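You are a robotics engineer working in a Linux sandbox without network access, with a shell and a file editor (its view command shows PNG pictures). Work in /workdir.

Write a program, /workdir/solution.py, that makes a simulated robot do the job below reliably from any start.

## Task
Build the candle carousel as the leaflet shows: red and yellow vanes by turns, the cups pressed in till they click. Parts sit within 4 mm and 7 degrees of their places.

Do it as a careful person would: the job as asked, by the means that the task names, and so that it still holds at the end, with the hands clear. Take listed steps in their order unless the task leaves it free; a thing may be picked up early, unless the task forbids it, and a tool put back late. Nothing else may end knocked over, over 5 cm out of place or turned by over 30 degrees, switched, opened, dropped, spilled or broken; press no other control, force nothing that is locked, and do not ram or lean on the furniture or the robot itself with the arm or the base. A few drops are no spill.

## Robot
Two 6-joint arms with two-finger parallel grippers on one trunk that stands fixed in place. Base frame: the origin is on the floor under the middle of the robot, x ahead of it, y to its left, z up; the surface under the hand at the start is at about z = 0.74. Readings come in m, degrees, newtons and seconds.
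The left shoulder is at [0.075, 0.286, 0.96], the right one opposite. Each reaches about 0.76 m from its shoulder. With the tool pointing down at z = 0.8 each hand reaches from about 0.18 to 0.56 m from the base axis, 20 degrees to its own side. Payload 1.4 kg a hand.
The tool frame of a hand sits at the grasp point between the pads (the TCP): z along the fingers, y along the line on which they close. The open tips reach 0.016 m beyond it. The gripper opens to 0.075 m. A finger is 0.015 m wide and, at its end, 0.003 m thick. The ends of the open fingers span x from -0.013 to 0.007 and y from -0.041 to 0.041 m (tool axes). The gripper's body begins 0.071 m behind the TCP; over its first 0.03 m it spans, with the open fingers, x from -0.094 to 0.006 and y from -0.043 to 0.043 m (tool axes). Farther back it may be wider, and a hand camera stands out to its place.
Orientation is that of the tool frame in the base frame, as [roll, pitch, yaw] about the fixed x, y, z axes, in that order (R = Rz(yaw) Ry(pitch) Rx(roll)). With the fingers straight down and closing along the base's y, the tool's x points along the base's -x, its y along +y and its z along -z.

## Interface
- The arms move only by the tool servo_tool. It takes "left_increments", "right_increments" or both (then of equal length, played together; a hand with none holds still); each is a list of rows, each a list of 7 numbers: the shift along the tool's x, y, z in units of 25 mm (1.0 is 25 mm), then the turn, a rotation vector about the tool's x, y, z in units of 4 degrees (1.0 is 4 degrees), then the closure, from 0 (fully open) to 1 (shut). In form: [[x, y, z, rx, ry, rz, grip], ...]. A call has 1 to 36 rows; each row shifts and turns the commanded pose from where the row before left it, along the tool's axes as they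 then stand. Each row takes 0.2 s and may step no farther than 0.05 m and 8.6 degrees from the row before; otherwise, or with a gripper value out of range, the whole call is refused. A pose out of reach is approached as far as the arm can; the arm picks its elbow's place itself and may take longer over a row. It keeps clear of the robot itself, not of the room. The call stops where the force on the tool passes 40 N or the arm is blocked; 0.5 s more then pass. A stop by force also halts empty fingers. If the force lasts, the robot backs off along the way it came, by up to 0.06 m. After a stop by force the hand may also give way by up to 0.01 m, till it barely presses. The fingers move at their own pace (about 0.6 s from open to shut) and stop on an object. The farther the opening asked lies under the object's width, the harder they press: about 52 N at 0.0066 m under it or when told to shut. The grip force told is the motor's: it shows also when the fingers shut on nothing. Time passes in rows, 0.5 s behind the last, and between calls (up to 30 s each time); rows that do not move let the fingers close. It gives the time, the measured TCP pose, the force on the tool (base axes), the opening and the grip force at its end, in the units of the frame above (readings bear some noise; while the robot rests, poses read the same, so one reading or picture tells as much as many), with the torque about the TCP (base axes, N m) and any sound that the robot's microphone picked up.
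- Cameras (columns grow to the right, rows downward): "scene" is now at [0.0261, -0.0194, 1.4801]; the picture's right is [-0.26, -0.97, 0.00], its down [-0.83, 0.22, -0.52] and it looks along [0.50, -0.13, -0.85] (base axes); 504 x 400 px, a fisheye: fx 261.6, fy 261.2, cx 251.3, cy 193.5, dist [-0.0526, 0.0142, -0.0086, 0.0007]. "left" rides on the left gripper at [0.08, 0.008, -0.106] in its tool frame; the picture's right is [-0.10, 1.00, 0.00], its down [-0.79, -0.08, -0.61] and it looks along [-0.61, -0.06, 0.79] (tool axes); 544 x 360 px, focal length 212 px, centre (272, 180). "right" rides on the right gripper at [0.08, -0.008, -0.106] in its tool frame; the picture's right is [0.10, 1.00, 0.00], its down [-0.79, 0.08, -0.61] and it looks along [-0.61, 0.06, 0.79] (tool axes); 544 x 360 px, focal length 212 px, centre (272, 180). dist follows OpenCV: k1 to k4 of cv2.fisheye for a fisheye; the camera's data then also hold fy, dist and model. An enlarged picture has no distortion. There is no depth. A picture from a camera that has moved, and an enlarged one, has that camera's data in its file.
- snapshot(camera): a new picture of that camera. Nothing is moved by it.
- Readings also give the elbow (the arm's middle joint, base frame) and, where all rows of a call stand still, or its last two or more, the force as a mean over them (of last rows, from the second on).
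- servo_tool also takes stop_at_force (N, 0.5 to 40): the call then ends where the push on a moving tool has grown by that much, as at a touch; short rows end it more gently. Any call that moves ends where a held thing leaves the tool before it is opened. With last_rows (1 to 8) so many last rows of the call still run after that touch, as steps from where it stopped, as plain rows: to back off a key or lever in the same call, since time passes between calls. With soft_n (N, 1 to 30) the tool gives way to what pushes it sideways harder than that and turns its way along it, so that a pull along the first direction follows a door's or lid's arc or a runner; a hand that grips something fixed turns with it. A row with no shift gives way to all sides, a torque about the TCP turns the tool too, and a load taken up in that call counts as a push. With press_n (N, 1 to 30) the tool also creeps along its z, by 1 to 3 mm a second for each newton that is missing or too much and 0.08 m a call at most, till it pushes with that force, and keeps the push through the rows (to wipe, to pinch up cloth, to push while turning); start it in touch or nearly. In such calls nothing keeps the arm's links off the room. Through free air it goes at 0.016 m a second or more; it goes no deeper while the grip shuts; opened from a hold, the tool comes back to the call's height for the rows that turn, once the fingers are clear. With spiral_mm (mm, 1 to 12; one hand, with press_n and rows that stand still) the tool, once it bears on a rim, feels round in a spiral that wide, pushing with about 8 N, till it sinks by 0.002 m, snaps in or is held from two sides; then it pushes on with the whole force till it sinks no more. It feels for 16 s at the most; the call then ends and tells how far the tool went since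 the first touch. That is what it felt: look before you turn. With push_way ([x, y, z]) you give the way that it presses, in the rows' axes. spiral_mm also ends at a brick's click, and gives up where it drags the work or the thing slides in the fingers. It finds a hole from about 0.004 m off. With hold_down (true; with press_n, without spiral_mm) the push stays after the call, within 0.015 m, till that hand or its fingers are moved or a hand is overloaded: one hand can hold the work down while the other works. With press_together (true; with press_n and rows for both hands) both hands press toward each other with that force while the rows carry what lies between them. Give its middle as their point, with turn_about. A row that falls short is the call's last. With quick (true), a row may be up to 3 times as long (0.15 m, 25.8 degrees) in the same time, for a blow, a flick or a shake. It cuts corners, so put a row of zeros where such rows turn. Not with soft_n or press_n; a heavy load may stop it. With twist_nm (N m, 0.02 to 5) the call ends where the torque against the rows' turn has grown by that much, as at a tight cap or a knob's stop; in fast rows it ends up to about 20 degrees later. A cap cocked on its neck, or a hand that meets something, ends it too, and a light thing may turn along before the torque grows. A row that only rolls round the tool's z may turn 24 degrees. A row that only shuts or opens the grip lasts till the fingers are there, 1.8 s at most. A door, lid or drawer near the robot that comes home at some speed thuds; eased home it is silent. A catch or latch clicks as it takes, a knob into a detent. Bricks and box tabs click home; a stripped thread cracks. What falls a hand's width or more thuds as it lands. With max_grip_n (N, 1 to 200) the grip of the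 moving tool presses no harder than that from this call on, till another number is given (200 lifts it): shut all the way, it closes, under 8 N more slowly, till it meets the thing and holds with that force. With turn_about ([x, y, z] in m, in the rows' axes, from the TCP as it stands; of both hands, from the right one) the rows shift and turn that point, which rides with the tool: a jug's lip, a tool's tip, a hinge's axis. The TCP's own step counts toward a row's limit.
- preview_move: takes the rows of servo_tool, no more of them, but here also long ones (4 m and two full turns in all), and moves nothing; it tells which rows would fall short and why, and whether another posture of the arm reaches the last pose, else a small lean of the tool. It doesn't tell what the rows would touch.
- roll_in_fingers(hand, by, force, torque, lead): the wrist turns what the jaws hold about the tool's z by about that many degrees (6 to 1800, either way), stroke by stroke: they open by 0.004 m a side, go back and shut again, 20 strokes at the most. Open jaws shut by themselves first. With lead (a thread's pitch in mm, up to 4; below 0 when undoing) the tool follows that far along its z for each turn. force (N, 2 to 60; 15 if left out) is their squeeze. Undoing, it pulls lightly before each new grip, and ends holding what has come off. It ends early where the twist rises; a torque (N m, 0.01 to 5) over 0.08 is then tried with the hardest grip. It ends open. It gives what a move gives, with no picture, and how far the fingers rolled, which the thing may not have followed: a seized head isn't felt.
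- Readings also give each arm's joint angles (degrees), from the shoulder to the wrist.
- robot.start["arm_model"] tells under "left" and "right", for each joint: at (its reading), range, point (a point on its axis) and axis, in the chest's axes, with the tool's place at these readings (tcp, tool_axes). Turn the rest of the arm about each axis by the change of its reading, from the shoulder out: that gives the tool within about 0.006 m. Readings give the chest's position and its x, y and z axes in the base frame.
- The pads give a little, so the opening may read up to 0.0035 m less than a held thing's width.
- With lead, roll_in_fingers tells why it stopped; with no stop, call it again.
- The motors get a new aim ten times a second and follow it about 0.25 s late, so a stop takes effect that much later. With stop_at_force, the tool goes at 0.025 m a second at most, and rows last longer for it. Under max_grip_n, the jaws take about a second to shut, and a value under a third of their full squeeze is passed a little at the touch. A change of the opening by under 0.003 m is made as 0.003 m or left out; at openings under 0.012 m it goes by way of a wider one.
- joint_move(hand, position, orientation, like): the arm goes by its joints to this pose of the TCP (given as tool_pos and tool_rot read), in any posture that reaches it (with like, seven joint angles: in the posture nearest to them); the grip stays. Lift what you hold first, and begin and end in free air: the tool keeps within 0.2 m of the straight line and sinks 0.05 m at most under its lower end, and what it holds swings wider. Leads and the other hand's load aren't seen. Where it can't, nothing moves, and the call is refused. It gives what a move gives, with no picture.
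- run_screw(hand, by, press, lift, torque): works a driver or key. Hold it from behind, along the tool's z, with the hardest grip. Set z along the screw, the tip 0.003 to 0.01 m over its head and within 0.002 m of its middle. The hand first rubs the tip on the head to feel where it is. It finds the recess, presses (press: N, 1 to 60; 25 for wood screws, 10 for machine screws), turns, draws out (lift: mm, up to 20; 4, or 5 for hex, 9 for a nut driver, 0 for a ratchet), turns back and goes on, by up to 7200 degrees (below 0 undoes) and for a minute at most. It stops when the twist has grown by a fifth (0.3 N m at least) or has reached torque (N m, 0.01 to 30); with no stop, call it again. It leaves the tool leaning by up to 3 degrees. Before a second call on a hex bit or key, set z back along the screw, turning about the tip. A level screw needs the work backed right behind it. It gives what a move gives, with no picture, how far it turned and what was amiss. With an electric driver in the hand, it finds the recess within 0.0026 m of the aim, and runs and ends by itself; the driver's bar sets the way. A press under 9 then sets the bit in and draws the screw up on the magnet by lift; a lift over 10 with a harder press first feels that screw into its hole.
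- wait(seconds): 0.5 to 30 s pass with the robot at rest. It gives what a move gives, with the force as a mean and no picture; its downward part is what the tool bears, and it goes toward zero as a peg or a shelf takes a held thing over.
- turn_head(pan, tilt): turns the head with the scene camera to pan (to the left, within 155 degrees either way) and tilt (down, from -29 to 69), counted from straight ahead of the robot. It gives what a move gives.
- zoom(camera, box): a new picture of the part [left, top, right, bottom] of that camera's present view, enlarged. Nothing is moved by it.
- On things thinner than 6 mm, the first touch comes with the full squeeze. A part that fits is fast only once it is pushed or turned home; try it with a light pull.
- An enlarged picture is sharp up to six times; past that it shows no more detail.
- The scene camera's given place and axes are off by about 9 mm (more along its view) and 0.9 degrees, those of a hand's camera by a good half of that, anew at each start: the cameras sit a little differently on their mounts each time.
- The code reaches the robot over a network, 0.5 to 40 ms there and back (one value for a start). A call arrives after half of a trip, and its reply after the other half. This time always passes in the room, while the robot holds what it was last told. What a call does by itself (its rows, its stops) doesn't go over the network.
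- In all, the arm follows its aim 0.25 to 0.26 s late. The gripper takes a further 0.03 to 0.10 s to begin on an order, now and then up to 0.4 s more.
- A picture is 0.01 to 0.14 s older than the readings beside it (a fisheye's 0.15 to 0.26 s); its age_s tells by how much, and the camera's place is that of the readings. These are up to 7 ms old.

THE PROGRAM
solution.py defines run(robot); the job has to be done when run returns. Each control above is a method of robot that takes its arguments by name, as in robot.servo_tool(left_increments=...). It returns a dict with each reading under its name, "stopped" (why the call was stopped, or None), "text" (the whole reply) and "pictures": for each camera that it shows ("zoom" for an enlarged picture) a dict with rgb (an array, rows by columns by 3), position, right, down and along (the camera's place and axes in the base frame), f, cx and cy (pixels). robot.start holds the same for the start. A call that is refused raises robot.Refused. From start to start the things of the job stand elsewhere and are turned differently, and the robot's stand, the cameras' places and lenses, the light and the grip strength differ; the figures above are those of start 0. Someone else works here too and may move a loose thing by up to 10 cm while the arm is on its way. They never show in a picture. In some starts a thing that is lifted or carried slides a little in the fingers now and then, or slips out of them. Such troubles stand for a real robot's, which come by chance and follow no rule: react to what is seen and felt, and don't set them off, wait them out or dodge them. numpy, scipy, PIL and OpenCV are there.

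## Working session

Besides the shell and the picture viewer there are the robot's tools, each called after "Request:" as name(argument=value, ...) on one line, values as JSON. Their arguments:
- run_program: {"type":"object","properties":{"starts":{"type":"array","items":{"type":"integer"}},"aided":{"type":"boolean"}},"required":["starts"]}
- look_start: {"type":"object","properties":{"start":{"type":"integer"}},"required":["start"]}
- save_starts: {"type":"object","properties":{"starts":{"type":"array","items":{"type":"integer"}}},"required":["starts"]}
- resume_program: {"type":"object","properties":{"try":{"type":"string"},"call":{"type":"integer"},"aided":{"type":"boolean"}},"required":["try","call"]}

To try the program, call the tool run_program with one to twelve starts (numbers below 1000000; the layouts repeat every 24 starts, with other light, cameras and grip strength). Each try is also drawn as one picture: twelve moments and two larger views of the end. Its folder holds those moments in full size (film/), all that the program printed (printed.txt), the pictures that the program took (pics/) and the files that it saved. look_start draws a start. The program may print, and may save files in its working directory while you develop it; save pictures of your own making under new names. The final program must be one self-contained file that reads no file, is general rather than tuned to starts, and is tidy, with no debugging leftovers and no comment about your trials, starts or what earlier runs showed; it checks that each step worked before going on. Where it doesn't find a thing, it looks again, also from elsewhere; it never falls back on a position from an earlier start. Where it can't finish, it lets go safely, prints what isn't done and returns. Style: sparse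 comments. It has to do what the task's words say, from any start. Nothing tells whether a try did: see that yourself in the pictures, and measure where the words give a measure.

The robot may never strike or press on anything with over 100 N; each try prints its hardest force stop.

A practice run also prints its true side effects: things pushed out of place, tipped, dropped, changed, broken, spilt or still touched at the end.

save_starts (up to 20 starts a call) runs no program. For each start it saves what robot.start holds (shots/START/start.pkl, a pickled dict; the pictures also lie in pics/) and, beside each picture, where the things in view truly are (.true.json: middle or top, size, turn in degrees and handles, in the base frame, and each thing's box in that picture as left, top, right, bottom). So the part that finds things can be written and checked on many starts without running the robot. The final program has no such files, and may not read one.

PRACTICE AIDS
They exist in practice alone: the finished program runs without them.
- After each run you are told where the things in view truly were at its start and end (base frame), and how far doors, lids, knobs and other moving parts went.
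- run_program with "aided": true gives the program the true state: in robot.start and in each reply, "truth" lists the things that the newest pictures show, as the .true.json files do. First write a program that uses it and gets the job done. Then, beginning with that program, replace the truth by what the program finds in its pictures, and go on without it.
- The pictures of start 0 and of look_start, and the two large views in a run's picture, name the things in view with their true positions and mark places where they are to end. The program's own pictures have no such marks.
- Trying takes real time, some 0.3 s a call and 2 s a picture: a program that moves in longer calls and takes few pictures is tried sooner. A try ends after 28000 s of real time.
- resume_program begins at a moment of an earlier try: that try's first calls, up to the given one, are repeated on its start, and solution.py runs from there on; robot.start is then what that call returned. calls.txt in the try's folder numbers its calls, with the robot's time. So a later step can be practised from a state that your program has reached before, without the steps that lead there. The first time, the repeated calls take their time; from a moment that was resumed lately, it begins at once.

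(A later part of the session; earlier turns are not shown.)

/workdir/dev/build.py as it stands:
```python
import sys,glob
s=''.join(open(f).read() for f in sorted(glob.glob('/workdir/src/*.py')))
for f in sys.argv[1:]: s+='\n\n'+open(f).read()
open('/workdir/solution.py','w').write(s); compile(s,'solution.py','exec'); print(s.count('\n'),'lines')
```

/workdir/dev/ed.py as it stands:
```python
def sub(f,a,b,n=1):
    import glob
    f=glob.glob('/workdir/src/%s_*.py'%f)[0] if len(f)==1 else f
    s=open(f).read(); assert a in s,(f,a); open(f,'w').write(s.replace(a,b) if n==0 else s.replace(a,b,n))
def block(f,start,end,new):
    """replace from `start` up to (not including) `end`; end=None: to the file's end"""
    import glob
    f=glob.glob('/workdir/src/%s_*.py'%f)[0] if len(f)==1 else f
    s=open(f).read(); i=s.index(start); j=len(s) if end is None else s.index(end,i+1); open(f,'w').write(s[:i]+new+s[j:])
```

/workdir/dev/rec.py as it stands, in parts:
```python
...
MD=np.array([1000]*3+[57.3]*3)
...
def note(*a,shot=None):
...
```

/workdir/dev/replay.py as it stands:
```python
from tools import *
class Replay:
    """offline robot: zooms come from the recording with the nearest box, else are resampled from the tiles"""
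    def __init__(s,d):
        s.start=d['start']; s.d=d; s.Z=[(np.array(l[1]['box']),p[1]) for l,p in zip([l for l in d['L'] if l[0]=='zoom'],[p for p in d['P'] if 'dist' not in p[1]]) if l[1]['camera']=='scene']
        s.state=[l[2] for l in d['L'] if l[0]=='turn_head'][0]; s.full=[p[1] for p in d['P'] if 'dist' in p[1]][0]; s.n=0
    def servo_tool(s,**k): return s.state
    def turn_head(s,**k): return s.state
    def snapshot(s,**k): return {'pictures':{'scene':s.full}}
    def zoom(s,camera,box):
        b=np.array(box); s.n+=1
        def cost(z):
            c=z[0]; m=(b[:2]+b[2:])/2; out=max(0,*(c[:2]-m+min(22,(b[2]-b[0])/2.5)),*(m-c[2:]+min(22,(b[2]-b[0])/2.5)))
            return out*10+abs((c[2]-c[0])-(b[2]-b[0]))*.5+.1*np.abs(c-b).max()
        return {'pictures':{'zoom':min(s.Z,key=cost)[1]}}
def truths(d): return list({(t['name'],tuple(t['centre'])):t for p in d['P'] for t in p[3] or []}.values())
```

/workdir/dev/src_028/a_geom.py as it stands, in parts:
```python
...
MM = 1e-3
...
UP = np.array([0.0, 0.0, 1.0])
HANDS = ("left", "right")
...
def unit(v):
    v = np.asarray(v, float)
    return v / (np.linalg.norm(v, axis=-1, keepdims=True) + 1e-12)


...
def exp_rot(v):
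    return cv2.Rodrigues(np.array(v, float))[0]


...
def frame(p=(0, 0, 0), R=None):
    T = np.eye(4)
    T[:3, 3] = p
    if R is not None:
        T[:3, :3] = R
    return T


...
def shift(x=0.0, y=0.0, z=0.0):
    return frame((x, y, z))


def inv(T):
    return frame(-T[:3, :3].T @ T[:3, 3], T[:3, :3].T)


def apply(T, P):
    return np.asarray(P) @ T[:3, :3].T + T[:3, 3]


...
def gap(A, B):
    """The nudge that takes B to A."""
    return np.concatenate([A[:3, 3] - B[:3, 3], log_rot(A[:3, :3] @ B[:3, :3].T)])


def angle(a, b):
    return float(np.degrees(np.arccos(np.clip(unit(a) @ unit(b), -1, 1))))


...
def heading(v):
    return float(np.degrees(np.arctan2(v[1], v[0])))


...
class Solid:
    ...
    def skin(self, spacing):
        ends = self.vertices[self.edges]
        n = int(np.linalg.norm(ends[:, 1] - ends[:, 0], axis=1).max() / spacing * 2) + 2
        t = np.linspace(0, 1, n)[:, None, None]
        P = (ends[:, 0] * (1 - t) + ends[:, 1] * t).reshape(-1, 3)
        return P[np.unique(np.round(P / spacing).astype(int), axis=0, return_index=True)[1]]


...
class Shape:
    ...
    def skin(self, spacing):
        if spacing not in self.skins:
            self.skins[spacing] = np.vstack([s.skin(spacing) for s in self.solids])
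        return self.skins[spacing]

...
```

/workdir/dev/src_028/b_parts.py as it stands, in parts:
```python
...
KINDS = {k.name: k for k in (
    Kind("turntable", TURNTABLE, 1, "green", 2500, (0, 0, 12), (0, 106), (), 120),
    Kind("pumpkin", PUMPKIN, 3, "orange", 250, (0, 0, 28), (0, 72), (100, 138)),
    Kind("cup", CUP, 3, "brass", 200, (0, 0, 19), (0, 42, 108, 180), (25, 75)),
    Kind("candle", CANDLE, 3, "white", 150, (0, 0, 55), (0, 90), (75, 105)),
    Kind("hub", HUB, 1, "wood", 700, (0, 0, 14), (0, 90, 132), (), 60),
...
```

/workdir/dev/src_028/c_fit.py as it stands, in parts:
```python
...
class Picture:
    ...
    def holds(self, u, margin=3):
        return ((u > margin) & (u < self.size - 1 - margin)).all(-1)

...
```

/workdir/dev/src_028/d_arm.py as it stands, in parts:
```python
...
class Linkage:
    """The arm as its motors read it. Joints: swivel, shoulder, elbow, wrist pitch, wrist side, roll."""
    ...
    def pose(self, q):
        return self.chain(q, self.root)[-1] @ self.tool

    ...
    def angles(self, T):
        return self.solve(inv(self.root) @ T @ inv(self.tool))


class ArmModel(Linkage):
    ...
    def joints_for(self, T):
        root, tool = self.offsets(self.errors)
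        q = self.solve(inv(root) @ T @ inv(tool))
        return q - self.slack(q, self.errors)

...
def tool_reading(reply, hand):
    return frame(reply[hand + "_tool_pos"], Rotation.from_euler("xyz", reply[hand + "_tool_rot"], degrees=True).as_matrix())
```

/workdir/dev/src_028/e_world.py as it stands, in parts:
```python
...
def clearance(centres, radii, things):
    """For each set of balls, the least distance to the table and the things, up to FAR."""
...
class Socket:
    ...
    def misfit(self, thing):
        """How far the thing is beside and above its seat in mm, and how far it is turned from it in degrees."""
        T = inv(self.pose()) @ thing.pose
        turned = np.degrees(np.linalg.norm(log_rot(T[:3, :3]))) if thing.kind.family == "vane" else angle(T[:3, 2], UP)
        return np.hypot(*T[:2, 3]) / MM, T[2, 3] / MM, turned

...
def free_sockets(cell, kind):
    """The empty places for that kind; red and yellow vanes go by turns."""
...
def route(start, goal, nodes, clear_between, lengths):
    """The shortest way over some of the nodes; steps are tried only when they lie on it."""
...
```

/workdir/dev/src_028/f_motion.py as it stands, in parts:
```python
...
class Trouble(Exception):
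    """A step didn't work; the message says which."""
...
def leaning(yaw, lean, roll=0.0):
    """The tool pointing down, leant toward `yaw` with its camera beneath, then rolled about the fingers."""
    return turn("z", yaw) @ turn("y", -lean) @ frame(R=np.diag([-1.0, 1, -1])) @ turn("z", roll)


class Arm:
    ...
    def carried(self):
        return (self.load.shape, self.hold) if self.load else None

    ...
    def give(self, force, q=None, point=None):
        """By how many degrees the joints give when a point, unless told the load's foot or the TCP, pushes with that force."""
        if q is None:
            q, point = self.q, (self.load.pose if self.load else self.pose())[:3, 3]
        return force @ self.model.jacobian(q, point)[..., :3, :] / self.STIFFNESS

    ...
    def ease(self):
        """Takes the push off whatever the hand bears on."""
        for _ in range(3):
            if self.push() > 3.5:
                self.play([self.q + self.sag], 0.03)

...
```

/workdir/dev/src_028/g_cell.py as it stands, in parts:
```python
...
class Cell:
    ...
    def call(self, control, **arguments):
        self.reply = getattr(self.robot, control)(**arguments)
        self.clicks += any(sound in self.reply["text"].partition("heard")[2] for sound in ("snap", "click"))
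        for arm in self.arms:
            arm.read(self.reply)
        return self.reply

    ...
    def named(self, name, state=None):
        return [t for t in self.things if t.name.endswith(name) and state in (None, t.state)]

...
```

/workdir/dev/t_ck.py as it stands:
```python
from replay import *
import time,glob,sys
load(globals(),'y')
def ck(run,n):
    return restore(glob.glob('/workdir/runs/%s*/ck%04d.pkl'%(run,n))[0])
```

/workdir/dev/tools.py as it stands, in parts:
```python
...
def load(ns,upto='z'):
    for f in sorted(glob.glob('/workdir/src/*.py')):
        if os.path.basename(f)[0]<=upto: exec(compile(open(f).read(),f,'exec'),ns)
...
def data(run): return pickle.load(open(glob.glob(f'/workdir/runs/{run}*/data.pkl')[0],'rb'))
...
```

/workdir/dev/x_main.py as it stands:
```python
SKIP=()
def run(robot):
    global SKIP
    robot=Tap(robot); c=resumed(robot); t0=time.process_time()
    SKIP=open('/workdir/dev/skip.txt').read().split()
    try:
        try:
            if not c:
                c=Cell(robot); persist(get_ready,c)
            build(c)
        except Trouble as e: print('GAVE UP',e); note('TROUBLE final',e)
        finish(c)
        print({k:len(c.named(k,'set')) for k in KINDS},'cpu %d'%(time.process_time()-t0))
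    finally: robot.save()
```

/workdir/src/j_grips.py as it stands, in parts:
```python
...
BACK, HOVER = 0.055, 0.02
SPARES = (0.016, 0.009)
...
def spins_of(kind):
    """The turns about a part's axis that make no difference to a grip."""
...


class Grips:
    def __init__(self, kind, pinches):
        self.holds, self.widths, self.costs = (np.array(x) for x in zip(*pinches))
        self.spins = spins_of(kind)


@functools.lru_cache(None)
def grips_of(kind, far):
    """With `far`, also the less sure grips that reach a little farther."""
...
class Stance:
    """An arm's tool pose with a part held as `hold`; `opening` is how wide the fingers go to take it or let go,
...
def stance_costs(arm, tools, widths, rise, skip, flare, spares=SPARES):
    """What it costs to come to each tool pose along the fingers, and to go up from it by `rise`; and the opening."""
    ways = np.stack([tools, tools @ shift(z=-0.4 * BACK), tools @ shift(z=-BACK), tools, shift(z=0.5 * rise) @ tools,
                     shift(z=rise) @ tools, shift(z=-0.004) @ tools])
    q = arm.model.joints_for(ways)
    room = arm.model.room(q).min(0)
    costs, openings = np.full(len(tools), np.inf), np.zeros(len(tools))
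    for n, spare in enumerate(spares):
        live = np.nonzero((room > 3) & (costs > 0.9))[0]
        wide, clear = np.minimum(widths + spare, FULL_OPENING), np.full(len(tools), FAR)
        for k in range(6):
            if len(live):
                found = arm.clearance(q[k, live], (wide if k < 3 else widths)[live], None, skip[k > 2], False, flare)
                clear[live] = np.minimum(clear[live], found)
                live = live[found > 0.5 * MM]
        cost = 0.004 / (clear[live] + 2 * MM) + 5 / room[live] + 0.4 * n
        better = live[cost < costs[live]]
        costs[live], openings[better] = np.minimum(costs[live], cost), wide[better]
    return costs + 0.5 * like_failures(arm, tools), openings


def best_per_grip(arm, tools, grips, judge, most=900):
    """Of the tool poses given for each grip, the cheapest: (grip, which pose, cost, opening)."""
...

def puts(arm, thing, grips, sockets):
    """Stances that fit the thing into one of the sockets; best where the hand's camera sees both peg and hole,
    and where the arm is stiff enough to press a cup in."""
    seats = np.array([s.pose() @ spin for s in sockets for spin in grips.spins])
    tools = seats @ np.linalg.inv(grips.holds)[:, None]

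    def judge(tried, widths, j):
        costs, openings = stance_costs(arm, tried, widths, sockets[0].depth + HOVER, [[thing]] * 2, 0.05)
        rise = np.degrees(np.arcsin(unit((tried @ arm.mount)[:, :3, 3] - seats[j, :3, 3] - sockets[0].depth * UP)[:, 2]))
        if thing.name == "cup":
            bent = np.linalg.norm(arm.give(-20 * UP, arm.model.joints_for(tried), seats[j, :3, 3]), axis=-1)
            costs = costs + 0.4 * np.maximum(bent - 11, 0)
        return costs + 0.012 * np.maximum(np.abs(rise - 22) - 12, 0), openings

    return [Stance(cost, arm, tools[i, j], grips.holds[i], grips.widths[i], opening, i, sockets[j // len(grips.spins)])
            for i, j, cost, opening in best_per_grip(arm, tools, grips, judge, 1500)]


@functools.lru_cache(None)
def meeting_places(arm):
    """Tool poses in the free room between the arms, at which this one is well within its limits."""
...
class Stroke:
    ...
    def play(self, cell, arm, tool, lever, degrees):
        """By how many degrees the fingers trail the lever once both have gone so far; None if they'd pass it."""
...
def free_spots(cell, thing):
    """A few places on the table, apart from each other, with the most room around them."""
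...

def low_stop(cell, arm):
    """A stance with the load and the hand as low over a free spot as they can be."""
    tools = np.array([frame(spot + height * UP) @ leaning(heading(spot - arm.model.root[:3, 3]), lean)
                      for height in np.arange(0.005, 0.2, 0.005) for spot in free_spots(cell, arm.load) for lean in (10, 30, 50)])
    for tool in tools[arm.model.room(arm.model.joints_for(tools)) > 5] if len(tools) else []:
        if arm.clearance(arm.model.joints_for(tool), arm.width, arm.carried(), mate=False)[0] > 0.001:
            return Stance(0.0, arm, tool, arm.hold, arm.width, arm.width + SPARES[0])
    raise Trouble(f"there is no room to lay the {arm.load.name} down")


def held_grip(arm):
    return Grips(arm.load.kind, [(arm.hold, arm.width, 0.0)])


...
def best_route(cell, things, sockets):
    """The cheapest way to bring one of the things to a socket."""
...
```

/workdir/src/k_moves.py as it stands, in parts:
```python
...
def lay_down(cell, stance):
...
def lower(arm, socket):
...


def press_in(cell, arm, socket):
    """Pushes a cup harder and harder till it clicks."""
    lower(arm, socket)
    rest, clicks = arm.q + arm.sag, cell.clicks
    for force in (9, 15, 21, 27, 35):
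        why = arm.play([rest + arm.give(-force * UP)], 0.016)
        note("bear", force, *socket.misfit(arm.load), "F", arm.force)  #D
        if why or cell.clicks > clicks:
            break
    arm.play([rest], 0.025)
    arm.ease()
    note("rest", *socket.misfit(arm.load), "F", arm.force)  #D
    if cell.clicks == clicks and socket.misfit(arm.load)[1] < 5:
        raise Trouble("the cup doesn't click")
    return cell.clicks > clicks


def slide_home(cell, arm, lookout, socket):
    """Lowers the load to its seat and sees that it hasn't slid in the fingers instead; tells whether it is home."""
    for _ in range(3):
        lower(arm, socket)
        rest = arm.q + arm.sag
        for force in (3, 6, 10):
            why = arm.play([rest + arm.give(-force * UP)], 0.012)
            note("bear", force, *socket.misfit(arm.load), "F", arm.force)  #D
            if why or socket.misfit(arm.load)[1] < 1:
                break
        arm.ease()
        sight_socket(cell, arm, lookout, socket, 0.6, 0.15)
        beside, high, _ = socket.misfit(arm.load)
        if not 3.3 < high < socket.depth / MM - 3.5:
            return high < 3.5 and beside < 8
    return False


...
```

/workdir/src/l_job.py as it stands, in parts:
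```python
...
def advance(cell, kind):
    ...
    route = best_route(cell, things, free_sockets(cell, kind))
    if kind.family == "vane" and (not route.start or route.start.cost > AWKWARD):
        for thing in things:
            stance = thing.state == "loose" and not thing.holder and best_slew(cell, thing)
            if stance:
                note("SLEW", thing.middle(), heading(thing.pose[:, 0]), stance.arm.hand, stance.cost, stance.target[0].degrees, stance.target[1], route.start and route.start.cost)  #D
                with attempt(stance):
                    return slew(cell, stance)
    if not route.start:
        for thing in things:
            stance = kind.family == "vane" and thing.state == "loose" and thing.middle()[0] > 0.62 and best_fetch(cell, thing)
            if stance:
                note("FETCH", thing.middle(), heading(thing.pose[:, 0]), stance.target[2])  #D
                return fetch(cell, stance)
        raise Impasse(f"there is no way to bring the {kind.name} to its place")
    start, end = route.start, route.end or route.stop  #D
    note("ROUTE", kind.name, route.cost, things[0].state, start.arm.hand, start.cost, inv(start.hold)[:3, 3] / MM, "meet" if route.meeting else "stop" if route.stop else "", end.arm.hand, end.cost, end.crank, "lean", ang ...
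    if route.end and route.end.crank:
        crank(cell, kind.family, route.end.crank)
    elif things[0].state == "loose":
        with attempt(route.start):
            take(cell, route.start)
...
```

```bash
cd /workdir/dev && cat > t1.py <<'EOF'
from t_ck import *
import pickle,re,os
np.set_printoptions(precision=1,suppress=True,linewidth=200)
out=[]
for D in sorted(glob.glob('/workdir/runs/02[3-9]_*')):
    if not os.path.exists(D+'/data.pkl'): continue
    try: d=pickle.load(open(D+'/data.pkl','rb'))
    except Exception as e: print(D,e); continue
    if 'arm_model' not in d['start']: continue
    L={l[4]:l for l in d['L']}
    lines=[l.split() for l in open(D+'/log.txt')]
    st=d['start']; M={h:Linkage(st['arm_model'][h],frame(st['chest position'],np.array(st['chest axes']).T)) for h in HANDS}
    downs={x[0] for x in lines if len(x)>2 and x[2]=='down'}
    for l in lines:
        if len(l)>3 and l[2]=='bear' and float(l[3])>11:
            n=int(l[0])
            if n not in L: continue
            name,kw,s,text,_,_=L[n]
            hand='left' if 'left_increments' in kw else 'right'; m=M[hand]
            k=n
            while str(k-1) not in downs and k>n-8: k-=1
            if k<=n-8: continue
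            T=tool_reading(L[k-1][2],hand)
            for j in range(k,n+1):
                Tb=T
                for r in L[j][1].get(hand+'_increments',[]):
                    T=T@frame(np.array(r[:3])*.025,exp_rot(np.radians(np.array(r[3:6])*4)))
            blocked='blocked' in text
            T0=tool_reading(L[n-1][2] if blocked else s,hand)
            g=gap(T,T0)*MD
            out.append((np.linalg.norm(g[:3]),'%s %d F%s %s %s rows %d step %.0f lag %.0f mm %.1f deg dq %s'%(D[-11:],n,l[3],'BLOCK' if blocked else '     ','snap' if 'snap' in text else '    ',len(kw[hand+'_increments']),np.linalg.norm(gap(T,Tb)[:3])*1000,np.linalg.norm(g[:3]),np.linalg.norm(g[3:]),m.angles(T)-m.angles(T0))))
for _,s in sorted(out)[-48:]: print(s)
EOF
OMP_NUM_THREADS=1 python3 t1.py
```

```text
026_start16 452 F21       snap rows 2 step 30 lag 95 mm 15.5 deg dq [-0.2  5.9  4.0  5.3 -3.3  0.2]
029_start38 318 F21       snap rows 2 step 29 lag 95 mm 15.6 deg dq [ 0.3  5.5  4.1  5.7  3.7 -0.3]
028_start22 447 F21       snap rows 2 step 30 lag 96 mm 15.5 deg dq [ 0.0  5.7  4.0  5.3 -3.8 -0.1]
028_start21 324 F21       snap rows 2 step 29 lag 96 mm 16.3 deg dq [ 0.0  5.6  3.7  6.5 -3.6 -0.0]
028_start21 374 F21       snap rows 2 step 31 lag 97 mm 16.3 deg dq [-0.0  6.4  2.8  6.5  4.3  0.0]
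029_start43 314 F21       snap rows 2 step 30 lag 97 mm 16.3 deg dq [ 0.1  5.0  4.4  6.5 -3.6 -0.1]
/023_start8 409 F15            rows 4 step 41 lag 97 mm 17.0 deg dq [-0.0  4.6  3.4  8.6 -2.6 -0.4]
026_start15 420 F21       snap rows 2 step 31 lag 98 mm 16.1 deg dq [ 0.1  6.3  3.6  4.4 -7.9  0.2]
026_start19 374 F27       snap rows 2 step 25 lag 99 mm 17.2 deg dq [ -0.0   5.9   4.5   2.9 -10.5  -0.5]
026_start18 426 F21       snap rows 2 step 32 lag 99 mm 16.1 deg dq [ 0.1  5.7  4.2  5.6 -4.6 -0.0]
028_start20 360 F21       snap rows 2 step 30 lag 99 mm 15.7 deg dq [-0.0  7.1  3.8  4.2  4.4 -0.1]
026_start17 576 F21       snap rows 2 step 32 lag 100 mm 15.5 deg dq [-0.1  6.6  3.8  5.0  1.7 -0.1]
026_start12 410 F21       snap rows 2 step 31 lag 100 mm 15.8 deg dq [-0.0  6.0  4.6  4.4 -4.5 -0.0]
026_start13 376 F21       snap rows 2 step 31 lag 100 mm 15.2 deg dq [-0.0  6.3  4.4  3.7  4.7  0.2]
026_start13 419 F15            rows 3 step 43 lag 100 mm 15.2 deg dq [ 0.1  5.4  4.0  5.7 -1.5 -0.1]
026_start18 332 F21            rows 2 step 31 lag 100 mm 16.5 deg dq [-0.1  6.0  3.5  6.5  4.3 -0.1]
029_start36 526 F21       snap rows 2 step 31 lag 100 mm 17.1 deg dq [-0.3  5.9  3.9  6.9 -4.3  0.2]
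029_start36 393 F27       snap rows 2 step 24 lag 101 mm 17.4 deg dq [-0.0  6.2  4.3  6.9  0.4 -0.0]
028_start23 409 F21       snap rows 3 step 32 lag 103 mm 16.4 deg dq [-0.1  6.8  4.3  5.2 -0.1  0.2]
023_start11 484 F15            rows 4 step 47 lag 107 mm 17.9 deg dq [-0.1  4.4  4.4  8.0 -5.4 -0.2]
/023_start8 317 F20       snap rows 3 step 27 lag 109 mm 18.2 deg dq [0.1 5.6 4.7 7.7 2.5 0.1]
029_start43 879 F15            rows 4 step 50 lag 112 mm 17.8 deg dq [ 0.1  6.2  1.9  9.6 -3.0 -0.1]
/023_start3 474 F20            rows 3 step 31 lag 112 mm 19.0 deg dq [-0.4  5.9  3.8  8.7 -5.0  0.3]
/023_start7 520 F20       snap rows 3 step 30 lag 114 mm 19.1 deg dq [0.0 5.9 4.4 8.8 1.4 0.3]
026_start19 478 F15            rows 4 step 51 lag 114 mm 18.6 deg dq [-0.1  5.7  2.4 10.3 -3.1  0.2]
/023_start8 364 F20 BLOCK snap rows 3 step 31 lag 116 mm 22.5 deg dq [ 0.1  4.9  3.5 13.1  6.3  0.1]
/023_start7 703 F15 BLOCK      rows 5 step 50 lag 118 mm 20.5 deg dq [-0.1  4.9  3.4 12.1 -3.0  0.1]
/023_start7 1531 F20       snap rows 3 step 32 lag 119 mm 19.7 deg dq [ 0.0  6.6  3.9  9.2 -0.4 -0.3]
029_start43 671 F15 BLOCK      rows 4 step 52 lag 119 mm 19.6 deg dq [-0.2  4.8  4.1 10.6 -3.0  0.1]
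/023_start7 1001 F15 BLOCK      rows 5 step 51 lag 120 mm 20.9 deg dq [ 0.0  4.8  3.5 12.3 -3.0 -0.2]
029_start43 559 F15 BLOCK      rows 4 step 51 lag 121 mm 19.1 deg dq [-0.0  5.4  4.0  9.6 -2.6 -0.0]
029_start43 626 F15 BLOCK      rows 4 step 52 lag 124 mm 20.1 deg dq [-0.1  6.3  2.6 10.8 -3.6 -0.0]
/023_start7 1307 F15 BLOCK      rows 5 step 51 lag 125 mm 21.7 deg dq [-0.1  4.9  3.9 12.8 -3.2  0.2]
/023_start7 901 F15 BLOCK      rows 5 step 53 lag 125 mm 21.7 deg dq [-0.0  4.7  3.4 13.5  1.3  0.1]
/023_start8 410 F20       snap rows 3 step 32 lag 126 mm 22.3 deg dq [ 0.0  6.3  4.1 11.5 -3.6 -0.3]
026_start18 333 F27       snap rows 2 step 30 lag 126 mm 20.6 deg dq [-0.1  7.5  4.9  7.5  5.7 -0.1]
/023_start7 1402 F15 BLOCK      rows 5 step 54 lag 127 mm 22.2 deg dq [ 0.1  4.7  3.3 14.2  1.4 -0.2]
028_start21 438 F21       snap rows 3 step 39 lag 127 mm 20.2 deg dq [-0.1  7.4  4.7  8.1 -1.2  0.1]
/023_start7 1101 F15 BLOCK      rows 5 step 54 lag 130 mm 21.9 deg dq [-0.0  5.0  3.9 13.0 -0.7 -0.0]
/023_start7 611 F15 BLOCK      rows 5 step 53 lag 131 mm 22.0 deg dq [ 0.1  4.7  4.5 12.8  1.5  0.0]
029_start43 714 F15 BLOCK      rows 4 step 55 lag 132 mm 21.5 deg dq [ 0.1  5.2  4.2 12.1 -1.5 -0.3]
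/023_start7 801 F15 BLOCK      rows 5 step 53 lag 132 mm 22.6 deg dq [-0.1  4.8  4.1 13.6 -0.7  0.1]
/023_start7 1201 F15 BLOCK      rows 5 step 54 lag 135 mm 23.0 deg dq [-0.1  4.9  4.3 13.8  1.4 -0.0]
026_start13 420 F21 BLOCK snap rows 3 step 40 lag 140 mm 21.5 deg dq [ 0.1  7.9  5.3  8.2 -2.2 -0.1]
/023_start3 475 F25 BLOCK snap rows 3 step 32 lag 144 mm 24.2 deg dq [-0.4  7.8  5.0 10.7 -6.5  0.3]
023_start11 485 F20 BLOCK snap rows 4 step 38 lag 145 mm 24.0 deg dq [-0.1  6.4  5.9 10.4 -7.5 -0.2]
029_start43 880 F21 BLOCK snap rows 4 step 49 lag 161 mm 25.4 deg dq [ 0.1  8.7  3.5 12.9 -4.3 -0.1]
026_start19 479 F21 BLOCK snap rows 4 step 49 lag 163 mm 26.4 deg dq [-0.1  8.2  4.1 13.8 -4.5  0.2]
```

```bash
cd /workdir/dev && cat > t1.py <<'EOF'
from t_ck import *
np.set_printoptions(precision=1,suppress=True,linewidth=200)
c=ck('029_start43',394)
kind=KINDS['cup']; S=free_sockets(c,kind); t=c.named(kind.name,'loose')[0]; print(S[0].pose()[:3,3]*1000, c.arms[0].model.limits)
G=grips_of(kind,False)
for a in c.arms:
    seats=np.array([S[0].pose()@sp for sp in G.spins]); tools=seats@np.linalg.inv(G.holds)[:,None]
    room=a.model.room(a.model.joints_for(tools)); i,j=np.nonzero(room>3)
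    T=tools[i,j]
    costs,op=stance_costs(a,T,G.widths[i],S[0].depth+HOVER,[[t]]*2,.05)
    q=a.model.joints_for(T); g=a.give(-20*UP,q,seats[j,:3,3]); bent=np.linalg.norm(g,axis=-1)
    lag=np.linalg.norm((a.model.pose(q+g)-a.model.pose(q))[:,:3,3],axis=1)
    out=T.copy(); out[:,:3,3]+=.008*unit((T[:,:3,3]-a.model.root[:3,3])*[1,1,0]); r2=a.model.room(a.model.joints_for(out))
    for k in np.argsort(costs+G.costs[i])[:14]:
        if np.isfinite(costs[k]): print(a.hand,'%.2f'%(costs[k]+G.costs[i[k]]),'lean %.0f'%angle(T[k,:3,2],-UP),'yaw %.0f'%heading(T[k,:3,2]),inv(G.holds[i[k]])[:3,3]*1000,'room %.0f out %.0f bent %.1f lag %.0f'%(room[i[k],j[k]],r2[k],bent[k],lag[k]*1000),q[k])
EOF
OMP_NUM_THREADS=1 python3 t1.py
```

```text
[639.3  -7.7 749.2] [[ -80.0  100.0]
 [ -88.0  118.0]
 [ -68.0   85.0]
 [-178.0   -2.0]
 [ -88.0   88.0]
 [-118.0  118.0]]
left 1.48 lean 40 yaw -50 [-5.8  0.0 34.9] room 11 out -inf bent 17.5 lag 183 [-26.0  75.8 -56.8 -60.8 -15.7 -18.3]
left 1.58 lean 50 yaw -50 [-6.9  0.0 33.8] room 39 out 34 bent 20.8 lag 204 [-24.9  65.0 -29.0 -87.6 -19.5 -16.2]
left 1.64 lean 50 yaw -70 [-6.9  0.0 33.8] room 16 out 5 bent 18.6 lag 184 [-21.8  75.3 -51.7 -66.5 -35.4 -35.2]
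left 1.73 lean 50 yaw -60 [-6.9  0.0 33.8] room 31 out 25 bent 19.8 lag 195 [-23.2  68.5 -36.9 -79.7 -27.9 -25.1]
right 0.91 lean 40 yaw 50 [-5.8  0.0 34.9] room 26 out 19 bent 17.1 lag 177 [ 23.9  68.2 -42.2 -68.0  17.0  14.3]
right 1.01 lean 50 yaw 50 [-6.9  0.0 33.8] room 47 out 43 bent 20.3 lag 196 [ 22.6  60.8 -21.2 -91.2  21.4  12.2]
right 1.02 lean 50 yaw 70 [-6.9  0.0 33.8] room 27 out 20 bent 18.1 lag 175 [ 19.5  69.5 -40.9 -70.7  36.8  31.7]
right 1.19 lean 40 yaw 60 [-5.8  0.0 34.9] room 15 out 2 bent 16.4 lag 170 [ 22.7  73.0 -52.6 -59.2  23.5  24.0]
right 1.22 lean 50 yaw 60 [-6.9  0.0 33.8] room 39 out 35 bent 19.2 lag 187 [ 20.9  63.9 -28.6 -83.1  29.5  21.4]
```

```bash
cd /workdir/dev && cat > e_tmp.py <<'EOF'
from ed import *
block('k','def press_in','def slide_home','''def press_in(cell, arm, socket):
    """Pushes a cup harder and harder till it clicks; each push is eased off again within its call."""
    lower(arm, socket)
    rest, clicks, push = arm.q + arm.sag, cell.clicks, arm.give(-UP)
    for force in (15, 20, 25, 30, 35):
        why = arm.play([rest + newtons * push for newtons in (force, force, force, 7)], 0.016)
        note("bear", force, *socket.misfit(arm.load), "F", arm.force)  #D
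        if cell.clicks > clicks or (why and "blocked" not in why):
            break
    arm.play([rest], 0.025)
    arm.ease()
    note("rest", *socket.misfit(arm.load), "F", arm.force)  #D
    if cell.clicks == clicks and socket.misfit(arm.load)[1] < 5:
        raise Trouble("the cup doesn't click")
    return cell.clicks > clicks


''')
sub('j','''    tools = seats @ np.linalg.inv(grips.holds)[:, None]

    def judge(tried, widths, j):
        costs, openings = stance_costs(arm, tried, widths, sockets[0].depth + HOVER, [[thing]] * 2, 0.05)
''','''    tools = seats @ np.linalg.inv(grips.holds)[:, None]

    def judge(tried, widths, j):
        costs, openings = stance_costs(arm, tried, widths, sockets[0].depth + HOVER, [[thing]] * 2, grips.flare)
''')
sub('j','costs = costs + 0.4 * np.maximum(bent - 11, 0)','costs = costs + 0.1 * np.maximum(bent - 11, 0)')
sub('j','''class Grips:
    def __init__(self, kind, pinches):
        self.holds, self.widths, self.costs = (np.array(x) for x in zip(*pinches))
        self.spins = spins_of(kind)
''','''class Grips:
    """Ways to hold a kind of part; in the fingers it may turn out to lie askew by `flare` radians."""

    def __init__(self, kind, pinches, flare=0.05):
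        self.holds, self.widths, self.costs = (np.array(x) for x in zip(*pinches))
        self.spins, self.flare = spins_of(kind), flare
''')
sub('j','return Grips(arm.load.kind, [(arm.hold, arm.width, 0.0)])','return Grips(arm.load.kind, [(arm.hold, arm.width, 0.0)], 0.02)')
sub('j','''    ways = np.stack([tools, tools @ shift(z=-0.4 * BACK), tools @ shift(z=-BACK), tools, shift(z=0.5 * rise) @ tools,
                     shift(z=rise) @ tools, shift(z=-0.004) @ tools])
    q = arm.model.joints_for(ways)
    room = arm.model.room(q).min(0)
''','''    ways = np.stack([tools, tools @ shift(z=-0.4 * BACK), tools @ shift(z=-BACK), tools, shift(z=0.5 * rise) @ tools,
                     shift(z=rise) @ tools, shift(z=-0.004) @ tools, shift(x=0.01) @ tools])
    q = arm.model.joints_for(ways)
    room, room_beyond = arm.model.room(q[:-1]).min(0), np.maximum(arm.model.room(q[-1]), 5)
''')
sub('j','cost = 0.004 / (clear[live] + 2 * MM) + 5 / room[live] + 0.4 * n','cost = 0.004 / (clear[live] + 2 * MM) + 5 / np.minimum(room, room_beyond)[live] + 0.4 * n')
block('j','def low_stop','def held_grip','''def low_stop(cell, arm):
    """A stance with the load and the hand as low over a free spot as they can be."""
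    middle = apply(arm.hold, arm.load.shape.centre)
    tools = np.array([frame(spot + height * UP) @ leaning(heading(spot - arm.model.root[:3, 3]), lean, roll) @ frame(-middle)
                      for height in np.arange(-0.005, 0.2, 0.005) for spot in free_spots(cell, arm.load)
                      for lean in (10, 30, 50) for roll in (0, -45, 45)])
    for tool in tools[arm.model.room(arm.model.joints_for(tools)) > 5] if len(tools) else []:
        if arm.clearance(arm.model.joints_for(tool), arm.width + SPARES[0], arm.carried(), mate=False)[0] > 0.001:
            return Stance(0.0, arm, tool, arm.hold, arm.width, arm.width + SPARES[0])
    raise Trouble(f"there is no room to lay the {arm.load.name} down")


''')
sub('l','''    if not route.start:
        for thing in things:
''','''    if not route.start:
        for arm in cell.arms:
            if arm.load:
                return lay_down(cell, low_stop(cell, arm))
        for thing in things:
''')
EOF
python3 e_tmp.py && cat > t1.py <<'EOF'
from t_ck import *
np.set_printoptions(precision=2,suppress=True,linewidth=200)
def show(r):
    e=r.end or r.stop
    return None if not r.start else ('%.2f'%r.cost,r.start.arm.hand,'%.2f'%r.start.cost,'meet' if r.meeting else 'stop' if r.stop else '',e.arm.hand,'%.2f'%e.cost,e.crank,'lean %.0f %.0f'%(angle(r.start.tool[:3,2],-UP),angle(e.tool[:3,2],-UP)))
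for n,k in ((394,'cup'),(1364,'yellow vane'),(1387,'yellow vane')):
    c=ck('029_start43',n); kind=KINDS[k]
    print(n,show(best_route(c,c.named(k,'held') or c.named(k,'loose'),free_sockets(c,kind))))
a=c.arms[1]; t0=time.time(); s=low_stop(c,a); print(time.time()-t0, s.tool, s.tool@a.hold, apply(s.tool@a.hold,a.load.shape.skin(.004)).min(0))
EOF
OMP_NUM_THREADS=1 python3 t1.py
```

```text
394 ('2.91', 'left', '0.56', '', 'left', '2.35', 0, 'lean 40 40')
1364 ('2.02', 'right', '0.82', '', 'right', '1.19', 0, 'lean 63 64')
1387 ('1.39', 'right', '0.00', '', 'right', '1.39', 0, 'lean 61 63')
0.4520266056060791 [[-0.90  0.13  0.42  0.36]
 [ 0.26  0.93  0.27 -0.12]
 [-0.35  0.35 -0.87  0.77]
 [ 0.00  0.00  0.00  1.00]] [[ 0.99  0.13  0.08  0.29]
 [-0.15  0.74  0.65 -0.13]
 [ 0.03 -0.65  0.76  0.74]
 [ 0.00  0.00  0.00  1.00]] [ 0.28 -0.13  0.74]
```

```bash
cd /workdir/dev && cat > e_tmp.py <<'EOF'
from ed import *
sub('j','''shift(z=-0.004) @ tools, shift(x=0.01) @ tools])
    q = arm.model.joints_for(ways)
    room, room_beyond = arm.model.room(q[:-1]).min(0), np.maximum(arm.model.room(q[-1]), 5)
''','''shift(z=-0.004) @ tools])
    q = arm.model.joints_for(ways)
    room = arm.model.room(q).min(0)
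''')
sub('j','5 / np.minimum(room, room_beyond)[live]','5 / room[live]')
block('j','def puts','@functools.lru_cache(None)\ndef meeting_places','''def puts(arm, thing, grips, sockets):
    """Stances that fit the thing into one of the sockets; best where the arm has reach to spare, where its camera sees
    both peg and hole, and where it is stiff enough to press a cup in."""
    seats = np.array([s.pose() @ spin for s in sockets for spin in grips.spins])
    tools = seats @ np.linalg.inv(grips.holds)[:, None]

    def judge(tried, widths, j):
        costs, openings = stance_costs(arm, tried, widths, sockets[0].depth + HOVER, [[thing]] * 2, grips.flare)
        costs = costs + np.clip(1 - arm.model.room(arm.model.joints_for(shift(0.012, 0, -0.004) @ tried)) / 8, 0, 1.5)
        rise = np.degrees(np.arcsin(unit((tried @ arm.mount)[:, :3, 3] - seats[j, :3, 3] - sockets[0].depth * UP)[:, 2]))
        if thing.name == "cup":
            bent = np.linalg.norm(arm.give(-20 * UP, arm.model.joints_for(tried), seats[j, :3, 3]), axis=-1)
            costs = costs + 0.1 * np.maximum(bent - 11, 0)
        return costs + 0.012 * np.maximum(np.abs(rise - 22) - 12, 0), openings

    return [Stance(cost, arm, tools[i, j], grips.holds[i], grips.widths[i], opening, i, sockets[j // len(grips.spins)])
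            for i, j, cost, opening in best_per_grip(arm, tools, grips, judge, 1500)]


''')
EOF
python3 e_tmp.py && OMP_NUM_THREADS=1 python3 t1.py | head -3; cd .. && echo "pumpkin candle hub vane" > dev/skip.txt && python3 dev/build.py dev/rec.py dev/x_main.py
```

```text
394 ('3.12', 'left', '0.56', '', 'left', '2.55', 0, 'lean 50 50')
1364 ('1.98', 'right', '0.78', '', 'right', '1.19', 0, 'lean 63 64')
1387 ('1.39', 'right', '0.00', '', 'right', '1.39', 0, 'lean 61 63')
3018 lines
```

Request:
run_program(starts=[19,7,10,11], aided=true)

```text
start 19: the program ran to its end; ended at 460 s after 299 calls; force stops 0; side effects: none; picture: runs/030_start19/film.png
truly, at the start (base frame, m): carousel base middle [0.541, -0.013, 0.789], turned -31.0 degrees; carousel turntable middle [0.373, -0.475, 0.836], turned 166.0 degrees; peg pumpkin middle [0.498, -0.528, 0.765], turned 36.0 degrees; slim candle middle [0.472, 0.372, 0.787], turned -89.0 degrees; peg pumpkin middle [0.325, -0.157, 0.765], turned 112.0 degrees; slim candle middle [0.474, 0.297, 0.787], turned -89.0 degrees; peg pumpkin middle [0.37, -0.363, 0.765], turned 66.0 degrees; slim candle middle [0.475, 0.222, 0.787], turned -89.0 degrees; fan hub middle [0.363, -0.233, 0.764], turned 8.0 degrees; red leaf vane middle [0.589, 0.452, 0.747], turned 3.0 degrees; yellow leaf vane middle [0.581, 0.224, 0.767], turned 2.0 degrees; red leaf vane middle [0.58, 0.299, 0.767], turned 2.0 degrees; yellow leaf vane middle [0.619, -0.225, 0.766], turned 0.0 degrees; red leaf vane middle [0.619, -0.3, 0.766], turned 0.0 degrees; yellow leaf vane middle [0.813, -0.342, 0.747], turned -141.0 degrees; candle cup middle [0.355, 0.396, 0.757], turned 77.0 degrees
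truly, at the end (base frame, m): carousel base middle [0.541, -0.013, 0.789], turned -31.0 degrees; carousel turntable middle [0.541, -0.013, 0.862], turned -49.0 degrees; peg pumpkin middle [0.498, -0.528, 0.765], turned 36.0 degrees; slim candle middle [0.472, 0.372, 0.787], turned -89.0 degrees; peg pumpkin middle [0.325, -0.157, 0.765], turned 112.0 degrees; slim candle middle [0.474, 0.297, 0.787], turned -89.0 degrees; peg pumpkin middle [0.37, -0.363, 0.765], turned 66.0 degrees; slim candle middle [0.475, 0.222, 0.787], turned -89.0 degrees; fan hub middle [0.363, -0.233, 0.764], turned 8.0 degrees; red leaf vane middle [0.589, 0.452, 0.747], turned 3.0 degrees; yellow leaf vane middle [0.582, 0.224, 0.767], turned 1.0 degrees; red leaf vane middle [0.58, 0.299, 0.767], turned 1.0 degrees; yellow leaf vane middle [0.619, -0.225, 0.766], turned 0.0 degrees; red leaf vane middle [0.619, -0.3, 0.766], turned 0.0 degrees; yellow leaf vane middle [0.813, -0.342, 0.747], turned -141.0 degrees; candle cup middle [0.492, -0.096, 0.766], turned 94.0 degrees
{'turntable': 1, 'pumpkin': 0, 'cup': 3, 'candle': 0, 'hub': 0, 'red vane': 0, 'yellow vane': 0} cpu 55

start 7: the program ran to its end; ended at 377 s after 261 calls; force stops 0; side effects: none; picture: runs/030_start7/film.png
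truly, at the start (base frame, m): carousel base middle [0.514, 0.033, 0.789], turned -88.0 degrees; carousel turntable middle [0.388, -0.433, 0.836], turned 157.0 degrees; peg pumpkin middle [0.548, -0.431, 0.765], turned -2.0 degrees; slim candle middle [0.526, 0.403, 0.787], turned -116.0 degrees; peg pumpkin middle [0.687, -0.141, 0.765], turned 109.0 degrees; slim candle middle [0.494, 0.335, 0.787], turned -116.0 degrees; peg pumpkin middle [0.366, -0.246, 0.755], turned 176.0 degrees; slim candle middle [0.461, 0.268, 0.787], turned -116.0 degrees; fan hub middle [0.297, -0.195, 0.764], turned -149.0 degrees; red leaf vane middle [0.622, 0.356, 0.767], turned -26.0 degrees; yellow leaf vane middle [0.556, 0.221, 0.767], turned -26.0 degrees; red leaf vane middle [0.589, 0.288, 0.767], turned -26.0 degrees; yellow leaf vane middle [0.558, -0.136, 0.766], turned 1.0 degrees; red leaf vane middle [0.559, -0.211, 0.766], turned 1.0 degrees; yellow leaf vane middle [0.711, -0.259, 0.747], turned 69.0 degrees; candle cup middle [0.363, 0.521, 0.757], turned -174.0 degrees
truly, at the end (base frame, m): carousel base middle [0.514, 0.033, 0.789], turned -88.0 degrees; carousel turntable middle [0.514, 0.033, 0.862], turned 179.0 degrees; peg pumpkin middle [0.548, -0.431, 0.765], turned -2.0 degrees; slim candle middle [0.526, 0.403, 0.787], turned -116.0 degrees; peg pumpkin middle [0.687, -0.141, 0.765], turned 109.0 degrees; slim candle middle [0.494, 0.335, 0.787], turned -116.0 degrees; peg pumpkin middle [0.366, -0.246, 0.755], turned 176.0 degrees; slim candle middle [0.461, 0.268, 0.787], turned -116.0 degrees; fan hub middle [0.297, -0.195, 0.764], turned -149.0 degrees; red leaf vane middle [0.622, 0.356, 0.767], turned -26.0 degrees; yellow leaf vane middle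 [0.556, 0.221, 0.767], turned -26.0 degrees; red leaf vane middle [0.589, 0.288, 0.767], turned -26.0 degrees; yellow leaf vane middle [0.558, -0.136, 0.766], turned 1.0 degrees; red leaf vane middle [0.559, -0.211, 0.766], turned 1.0 degrees; yellow leaf vane middle [0.711, -0.259, 0.747], turned 69.0 degrees; candle cup middle [0.419, 0.03, 0.766], turned 20.0 degrees
{'turntable': 1, 'pumpkin': 0, 'cup': 3, 'candle': 0, 'hub': 0, 'red vane': 0, 'yellow vane': 0} cpu 42

start 10: the program ran to its end; ended at 406 s after 282 calls; force stops 0; side effects: none; picture: runs/030_start10/film.png
truly, at the start (base frame, m): carousel base middle [0.523, -0.007, 0.789], turned -71.0 degrees; carousel turntable middle [0.36, -0.475, 0.836], turned 83.0 degrees; peg pumpkin middle [0.366, -0.214, 0.765], turned -17.0 degrees; slim candle middle [0.469, 0.358, 0.787], turned -90.0 degrees; peg pumpkin middle [0.461, -0.21, 0.765], turned 54.0 degrees; slim candle middle [0.468, 0.283, 0.787], turned -90.0 degrees; peg pumpkin middle [0.322, -0.134, 0.765], turned -89.0 degrees; slim candle middle [0.468, 0.208, 0.787], turned -90.0 degrees; fan hub middle [0.351, -0.302, 0.764], turned -103.0 degrees; red leaf vane middle [0.555, 0.408, 0.751], turned 1.0 degrees; yellow leaf vane middle [0.575, 0.208, 0.767], turned 0.0 degrees; red leaf vane middle [0.575, 0.283, 0.767], turned 0.0 degrees; yellow leaf vane middle [0.696, -0.226, 0.748], turned 25.0 degrees; red leaf vane middle [0.619, -0.3, 0.766], turned 0.0 degrees; yellow leaf vane middle [0.631, -0.472, 0.748], turned -170.0 degrees; candle cup middle [0.471, 0.504, 0.757], turned 144.0 degrees
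truly, at the end (base frame, m): carousel base middle [0.522, -0.007, 0.789], turned -71.0 degrees; carousel turntable middle [0.523, -0.006, 0.862], turned 133.0 degrees; peg pumpkin middle [0.366, -0.214, 0.765], turned -17.0 degrees; slim candle middle [0.469, 0.358, 0.787], turned -90.0 degrees; peg pumpkin middle [0.461, -0.21, 0.765], turned 54.0 degrees; slim candle middle [0.468, 0.283, 0.787], turned -90.0 degrees; peg pumpkin middle [0.322, -0.134, 0.765], turned -89.0 degrees; slim candle middle [0.468, 0.208, 0.787], turned -90.0 degrees; fan hub middle [0.351, -0.302, 0.764], turned -103.0 degrees; red leaf vane middle [0.555, 0.408, 0.751], turned 1.0 degrees; yellow leaf vane middle [0.575, 0.208, 0.767], turned 0.0 degrees; red leaf vane middle [0.575, 0.283, 0.767], turned 0.0 degrees; yellow leaf vane middle [0.696, -0.226, 0.748], turned 25.0 degrees; red leaf vane middle [0.619, -0.3, 0.766], turned 0.0 degrees; yellow leaf vane middle [0.631, -0.472, 0.748], turned -170.0 degrees; candle cup middle [0.54, 0.087, 0.766], turned 11.0 degrees
the turntable isn't where it was
{'turntable': 1, 'pumpkin': 0, 'cup': 3, 'candle': 0, 'hub': 0, 'red vane': 0, 'yellow vane': 0} cpu 53

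start 11: the program ran to its end; ended at 399 s after 272 calls; force stops 0; side effects: none; picture: runs/030_start11/film.png
truly, at the start (base frame, m): carousel base middle [0.514, 0.038, 0.789], turned -64.0 degrees; carousel turntable middle [0.353, -0.458, 0.836], turned 83.0 degrees; peg pumpkin middle [0.311, -0.256, 0.765], turned -135.0 degrees; slim candle middle [0.421, 0.417, 0.787], turned -88.0 degrees; peg pumpkin middle [0.496, -0.413, 0.765], turned 177.0 degrees; slim candle middle [0.424, 0.342, 0.787], turned -88.0 degrees; peg pumpkin middle [0.376, -0.271, 0.765], turned 46.0 degrees; slim candle middle [0.426, 0.267, 0.787], turned -88.0 degrees; fan hub middle [0.377, -0.18, 0.764], turned -67.0 degrees; red leaf vane middle [0.528, 0.42, 0.767], turned 2.0 degrees; yellow leaf vane middle [0.532, 0.27, 0.767], turned 2.0 degrees; red leaf vane middle [0.53, 0.345, 0.767], turned 2.0 degrees; yellow leaf vane middle [0.569, -0.175, 0.766], turned 0.0 degrees; red leaf vane middle [0.569, -0.25, 0.766], turned 0.0 degrees; yellow leaf vane middle [0.69, -0.34, 0.747], turned 121.0 degrees; candle cup middle [0.324, 0.446, 0.756], turned -128.0 degrees
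truly, at the end (base frame, m): carousel base middle [0.514, 0.038, 0.789], turned -64.0 degrees; carousel turntable middle [0.514, 0.038, 0.862], turned 111.0 degrees; peg pumpkin middle [0.311, -0.256, 0.765], turned -135.0 degrees; slim candle middle [0.421, 0.417, 0.787], turned -88.0 degrees; peg pumpkin middle [0.496, -0.413, 0.765], turned 177.0 degrees; slim candle middle [0.424, 0.342, 0.787], turned -88.0 degrees; peg pumpkin middle [0.376, -0.271, 0.765], turned 46.0 degrees; slim candle middle [0.426, 0.267, 0.787], turned -88.0 degrees; fan hub middle [0.377, -0.18, 0.764], turned -67.0 degrees; red leaf vane middle [0.528, 0.42, 0.767], turned 2.0 degrees; yellow leaf vane middle [0.532, 0.27, 0.767], turned 2.0 degrees; red leaf vane middle [0.53, 0.345, 0.767], turned 2.0 degrees; yellow leaf vane middle [0.569, -0.175, 0.766], turned 0.0 degrees; red leaf vane middle [0.569, -0.25, 0.766], turned 0.0 degrees; yellow leaf vane middle [0.69, -0.34, 0.747], turned 121.0 degrees; candle cup middle [0.594, -0.015, 0.766], turned 124.0 degrees
{'turntable': 1, 'pumpkin': 0, 'cup': 3, 'candle': 0, 'hub': 0, 'red vane': 0, 'yellow vane': 0} cpu 50
```

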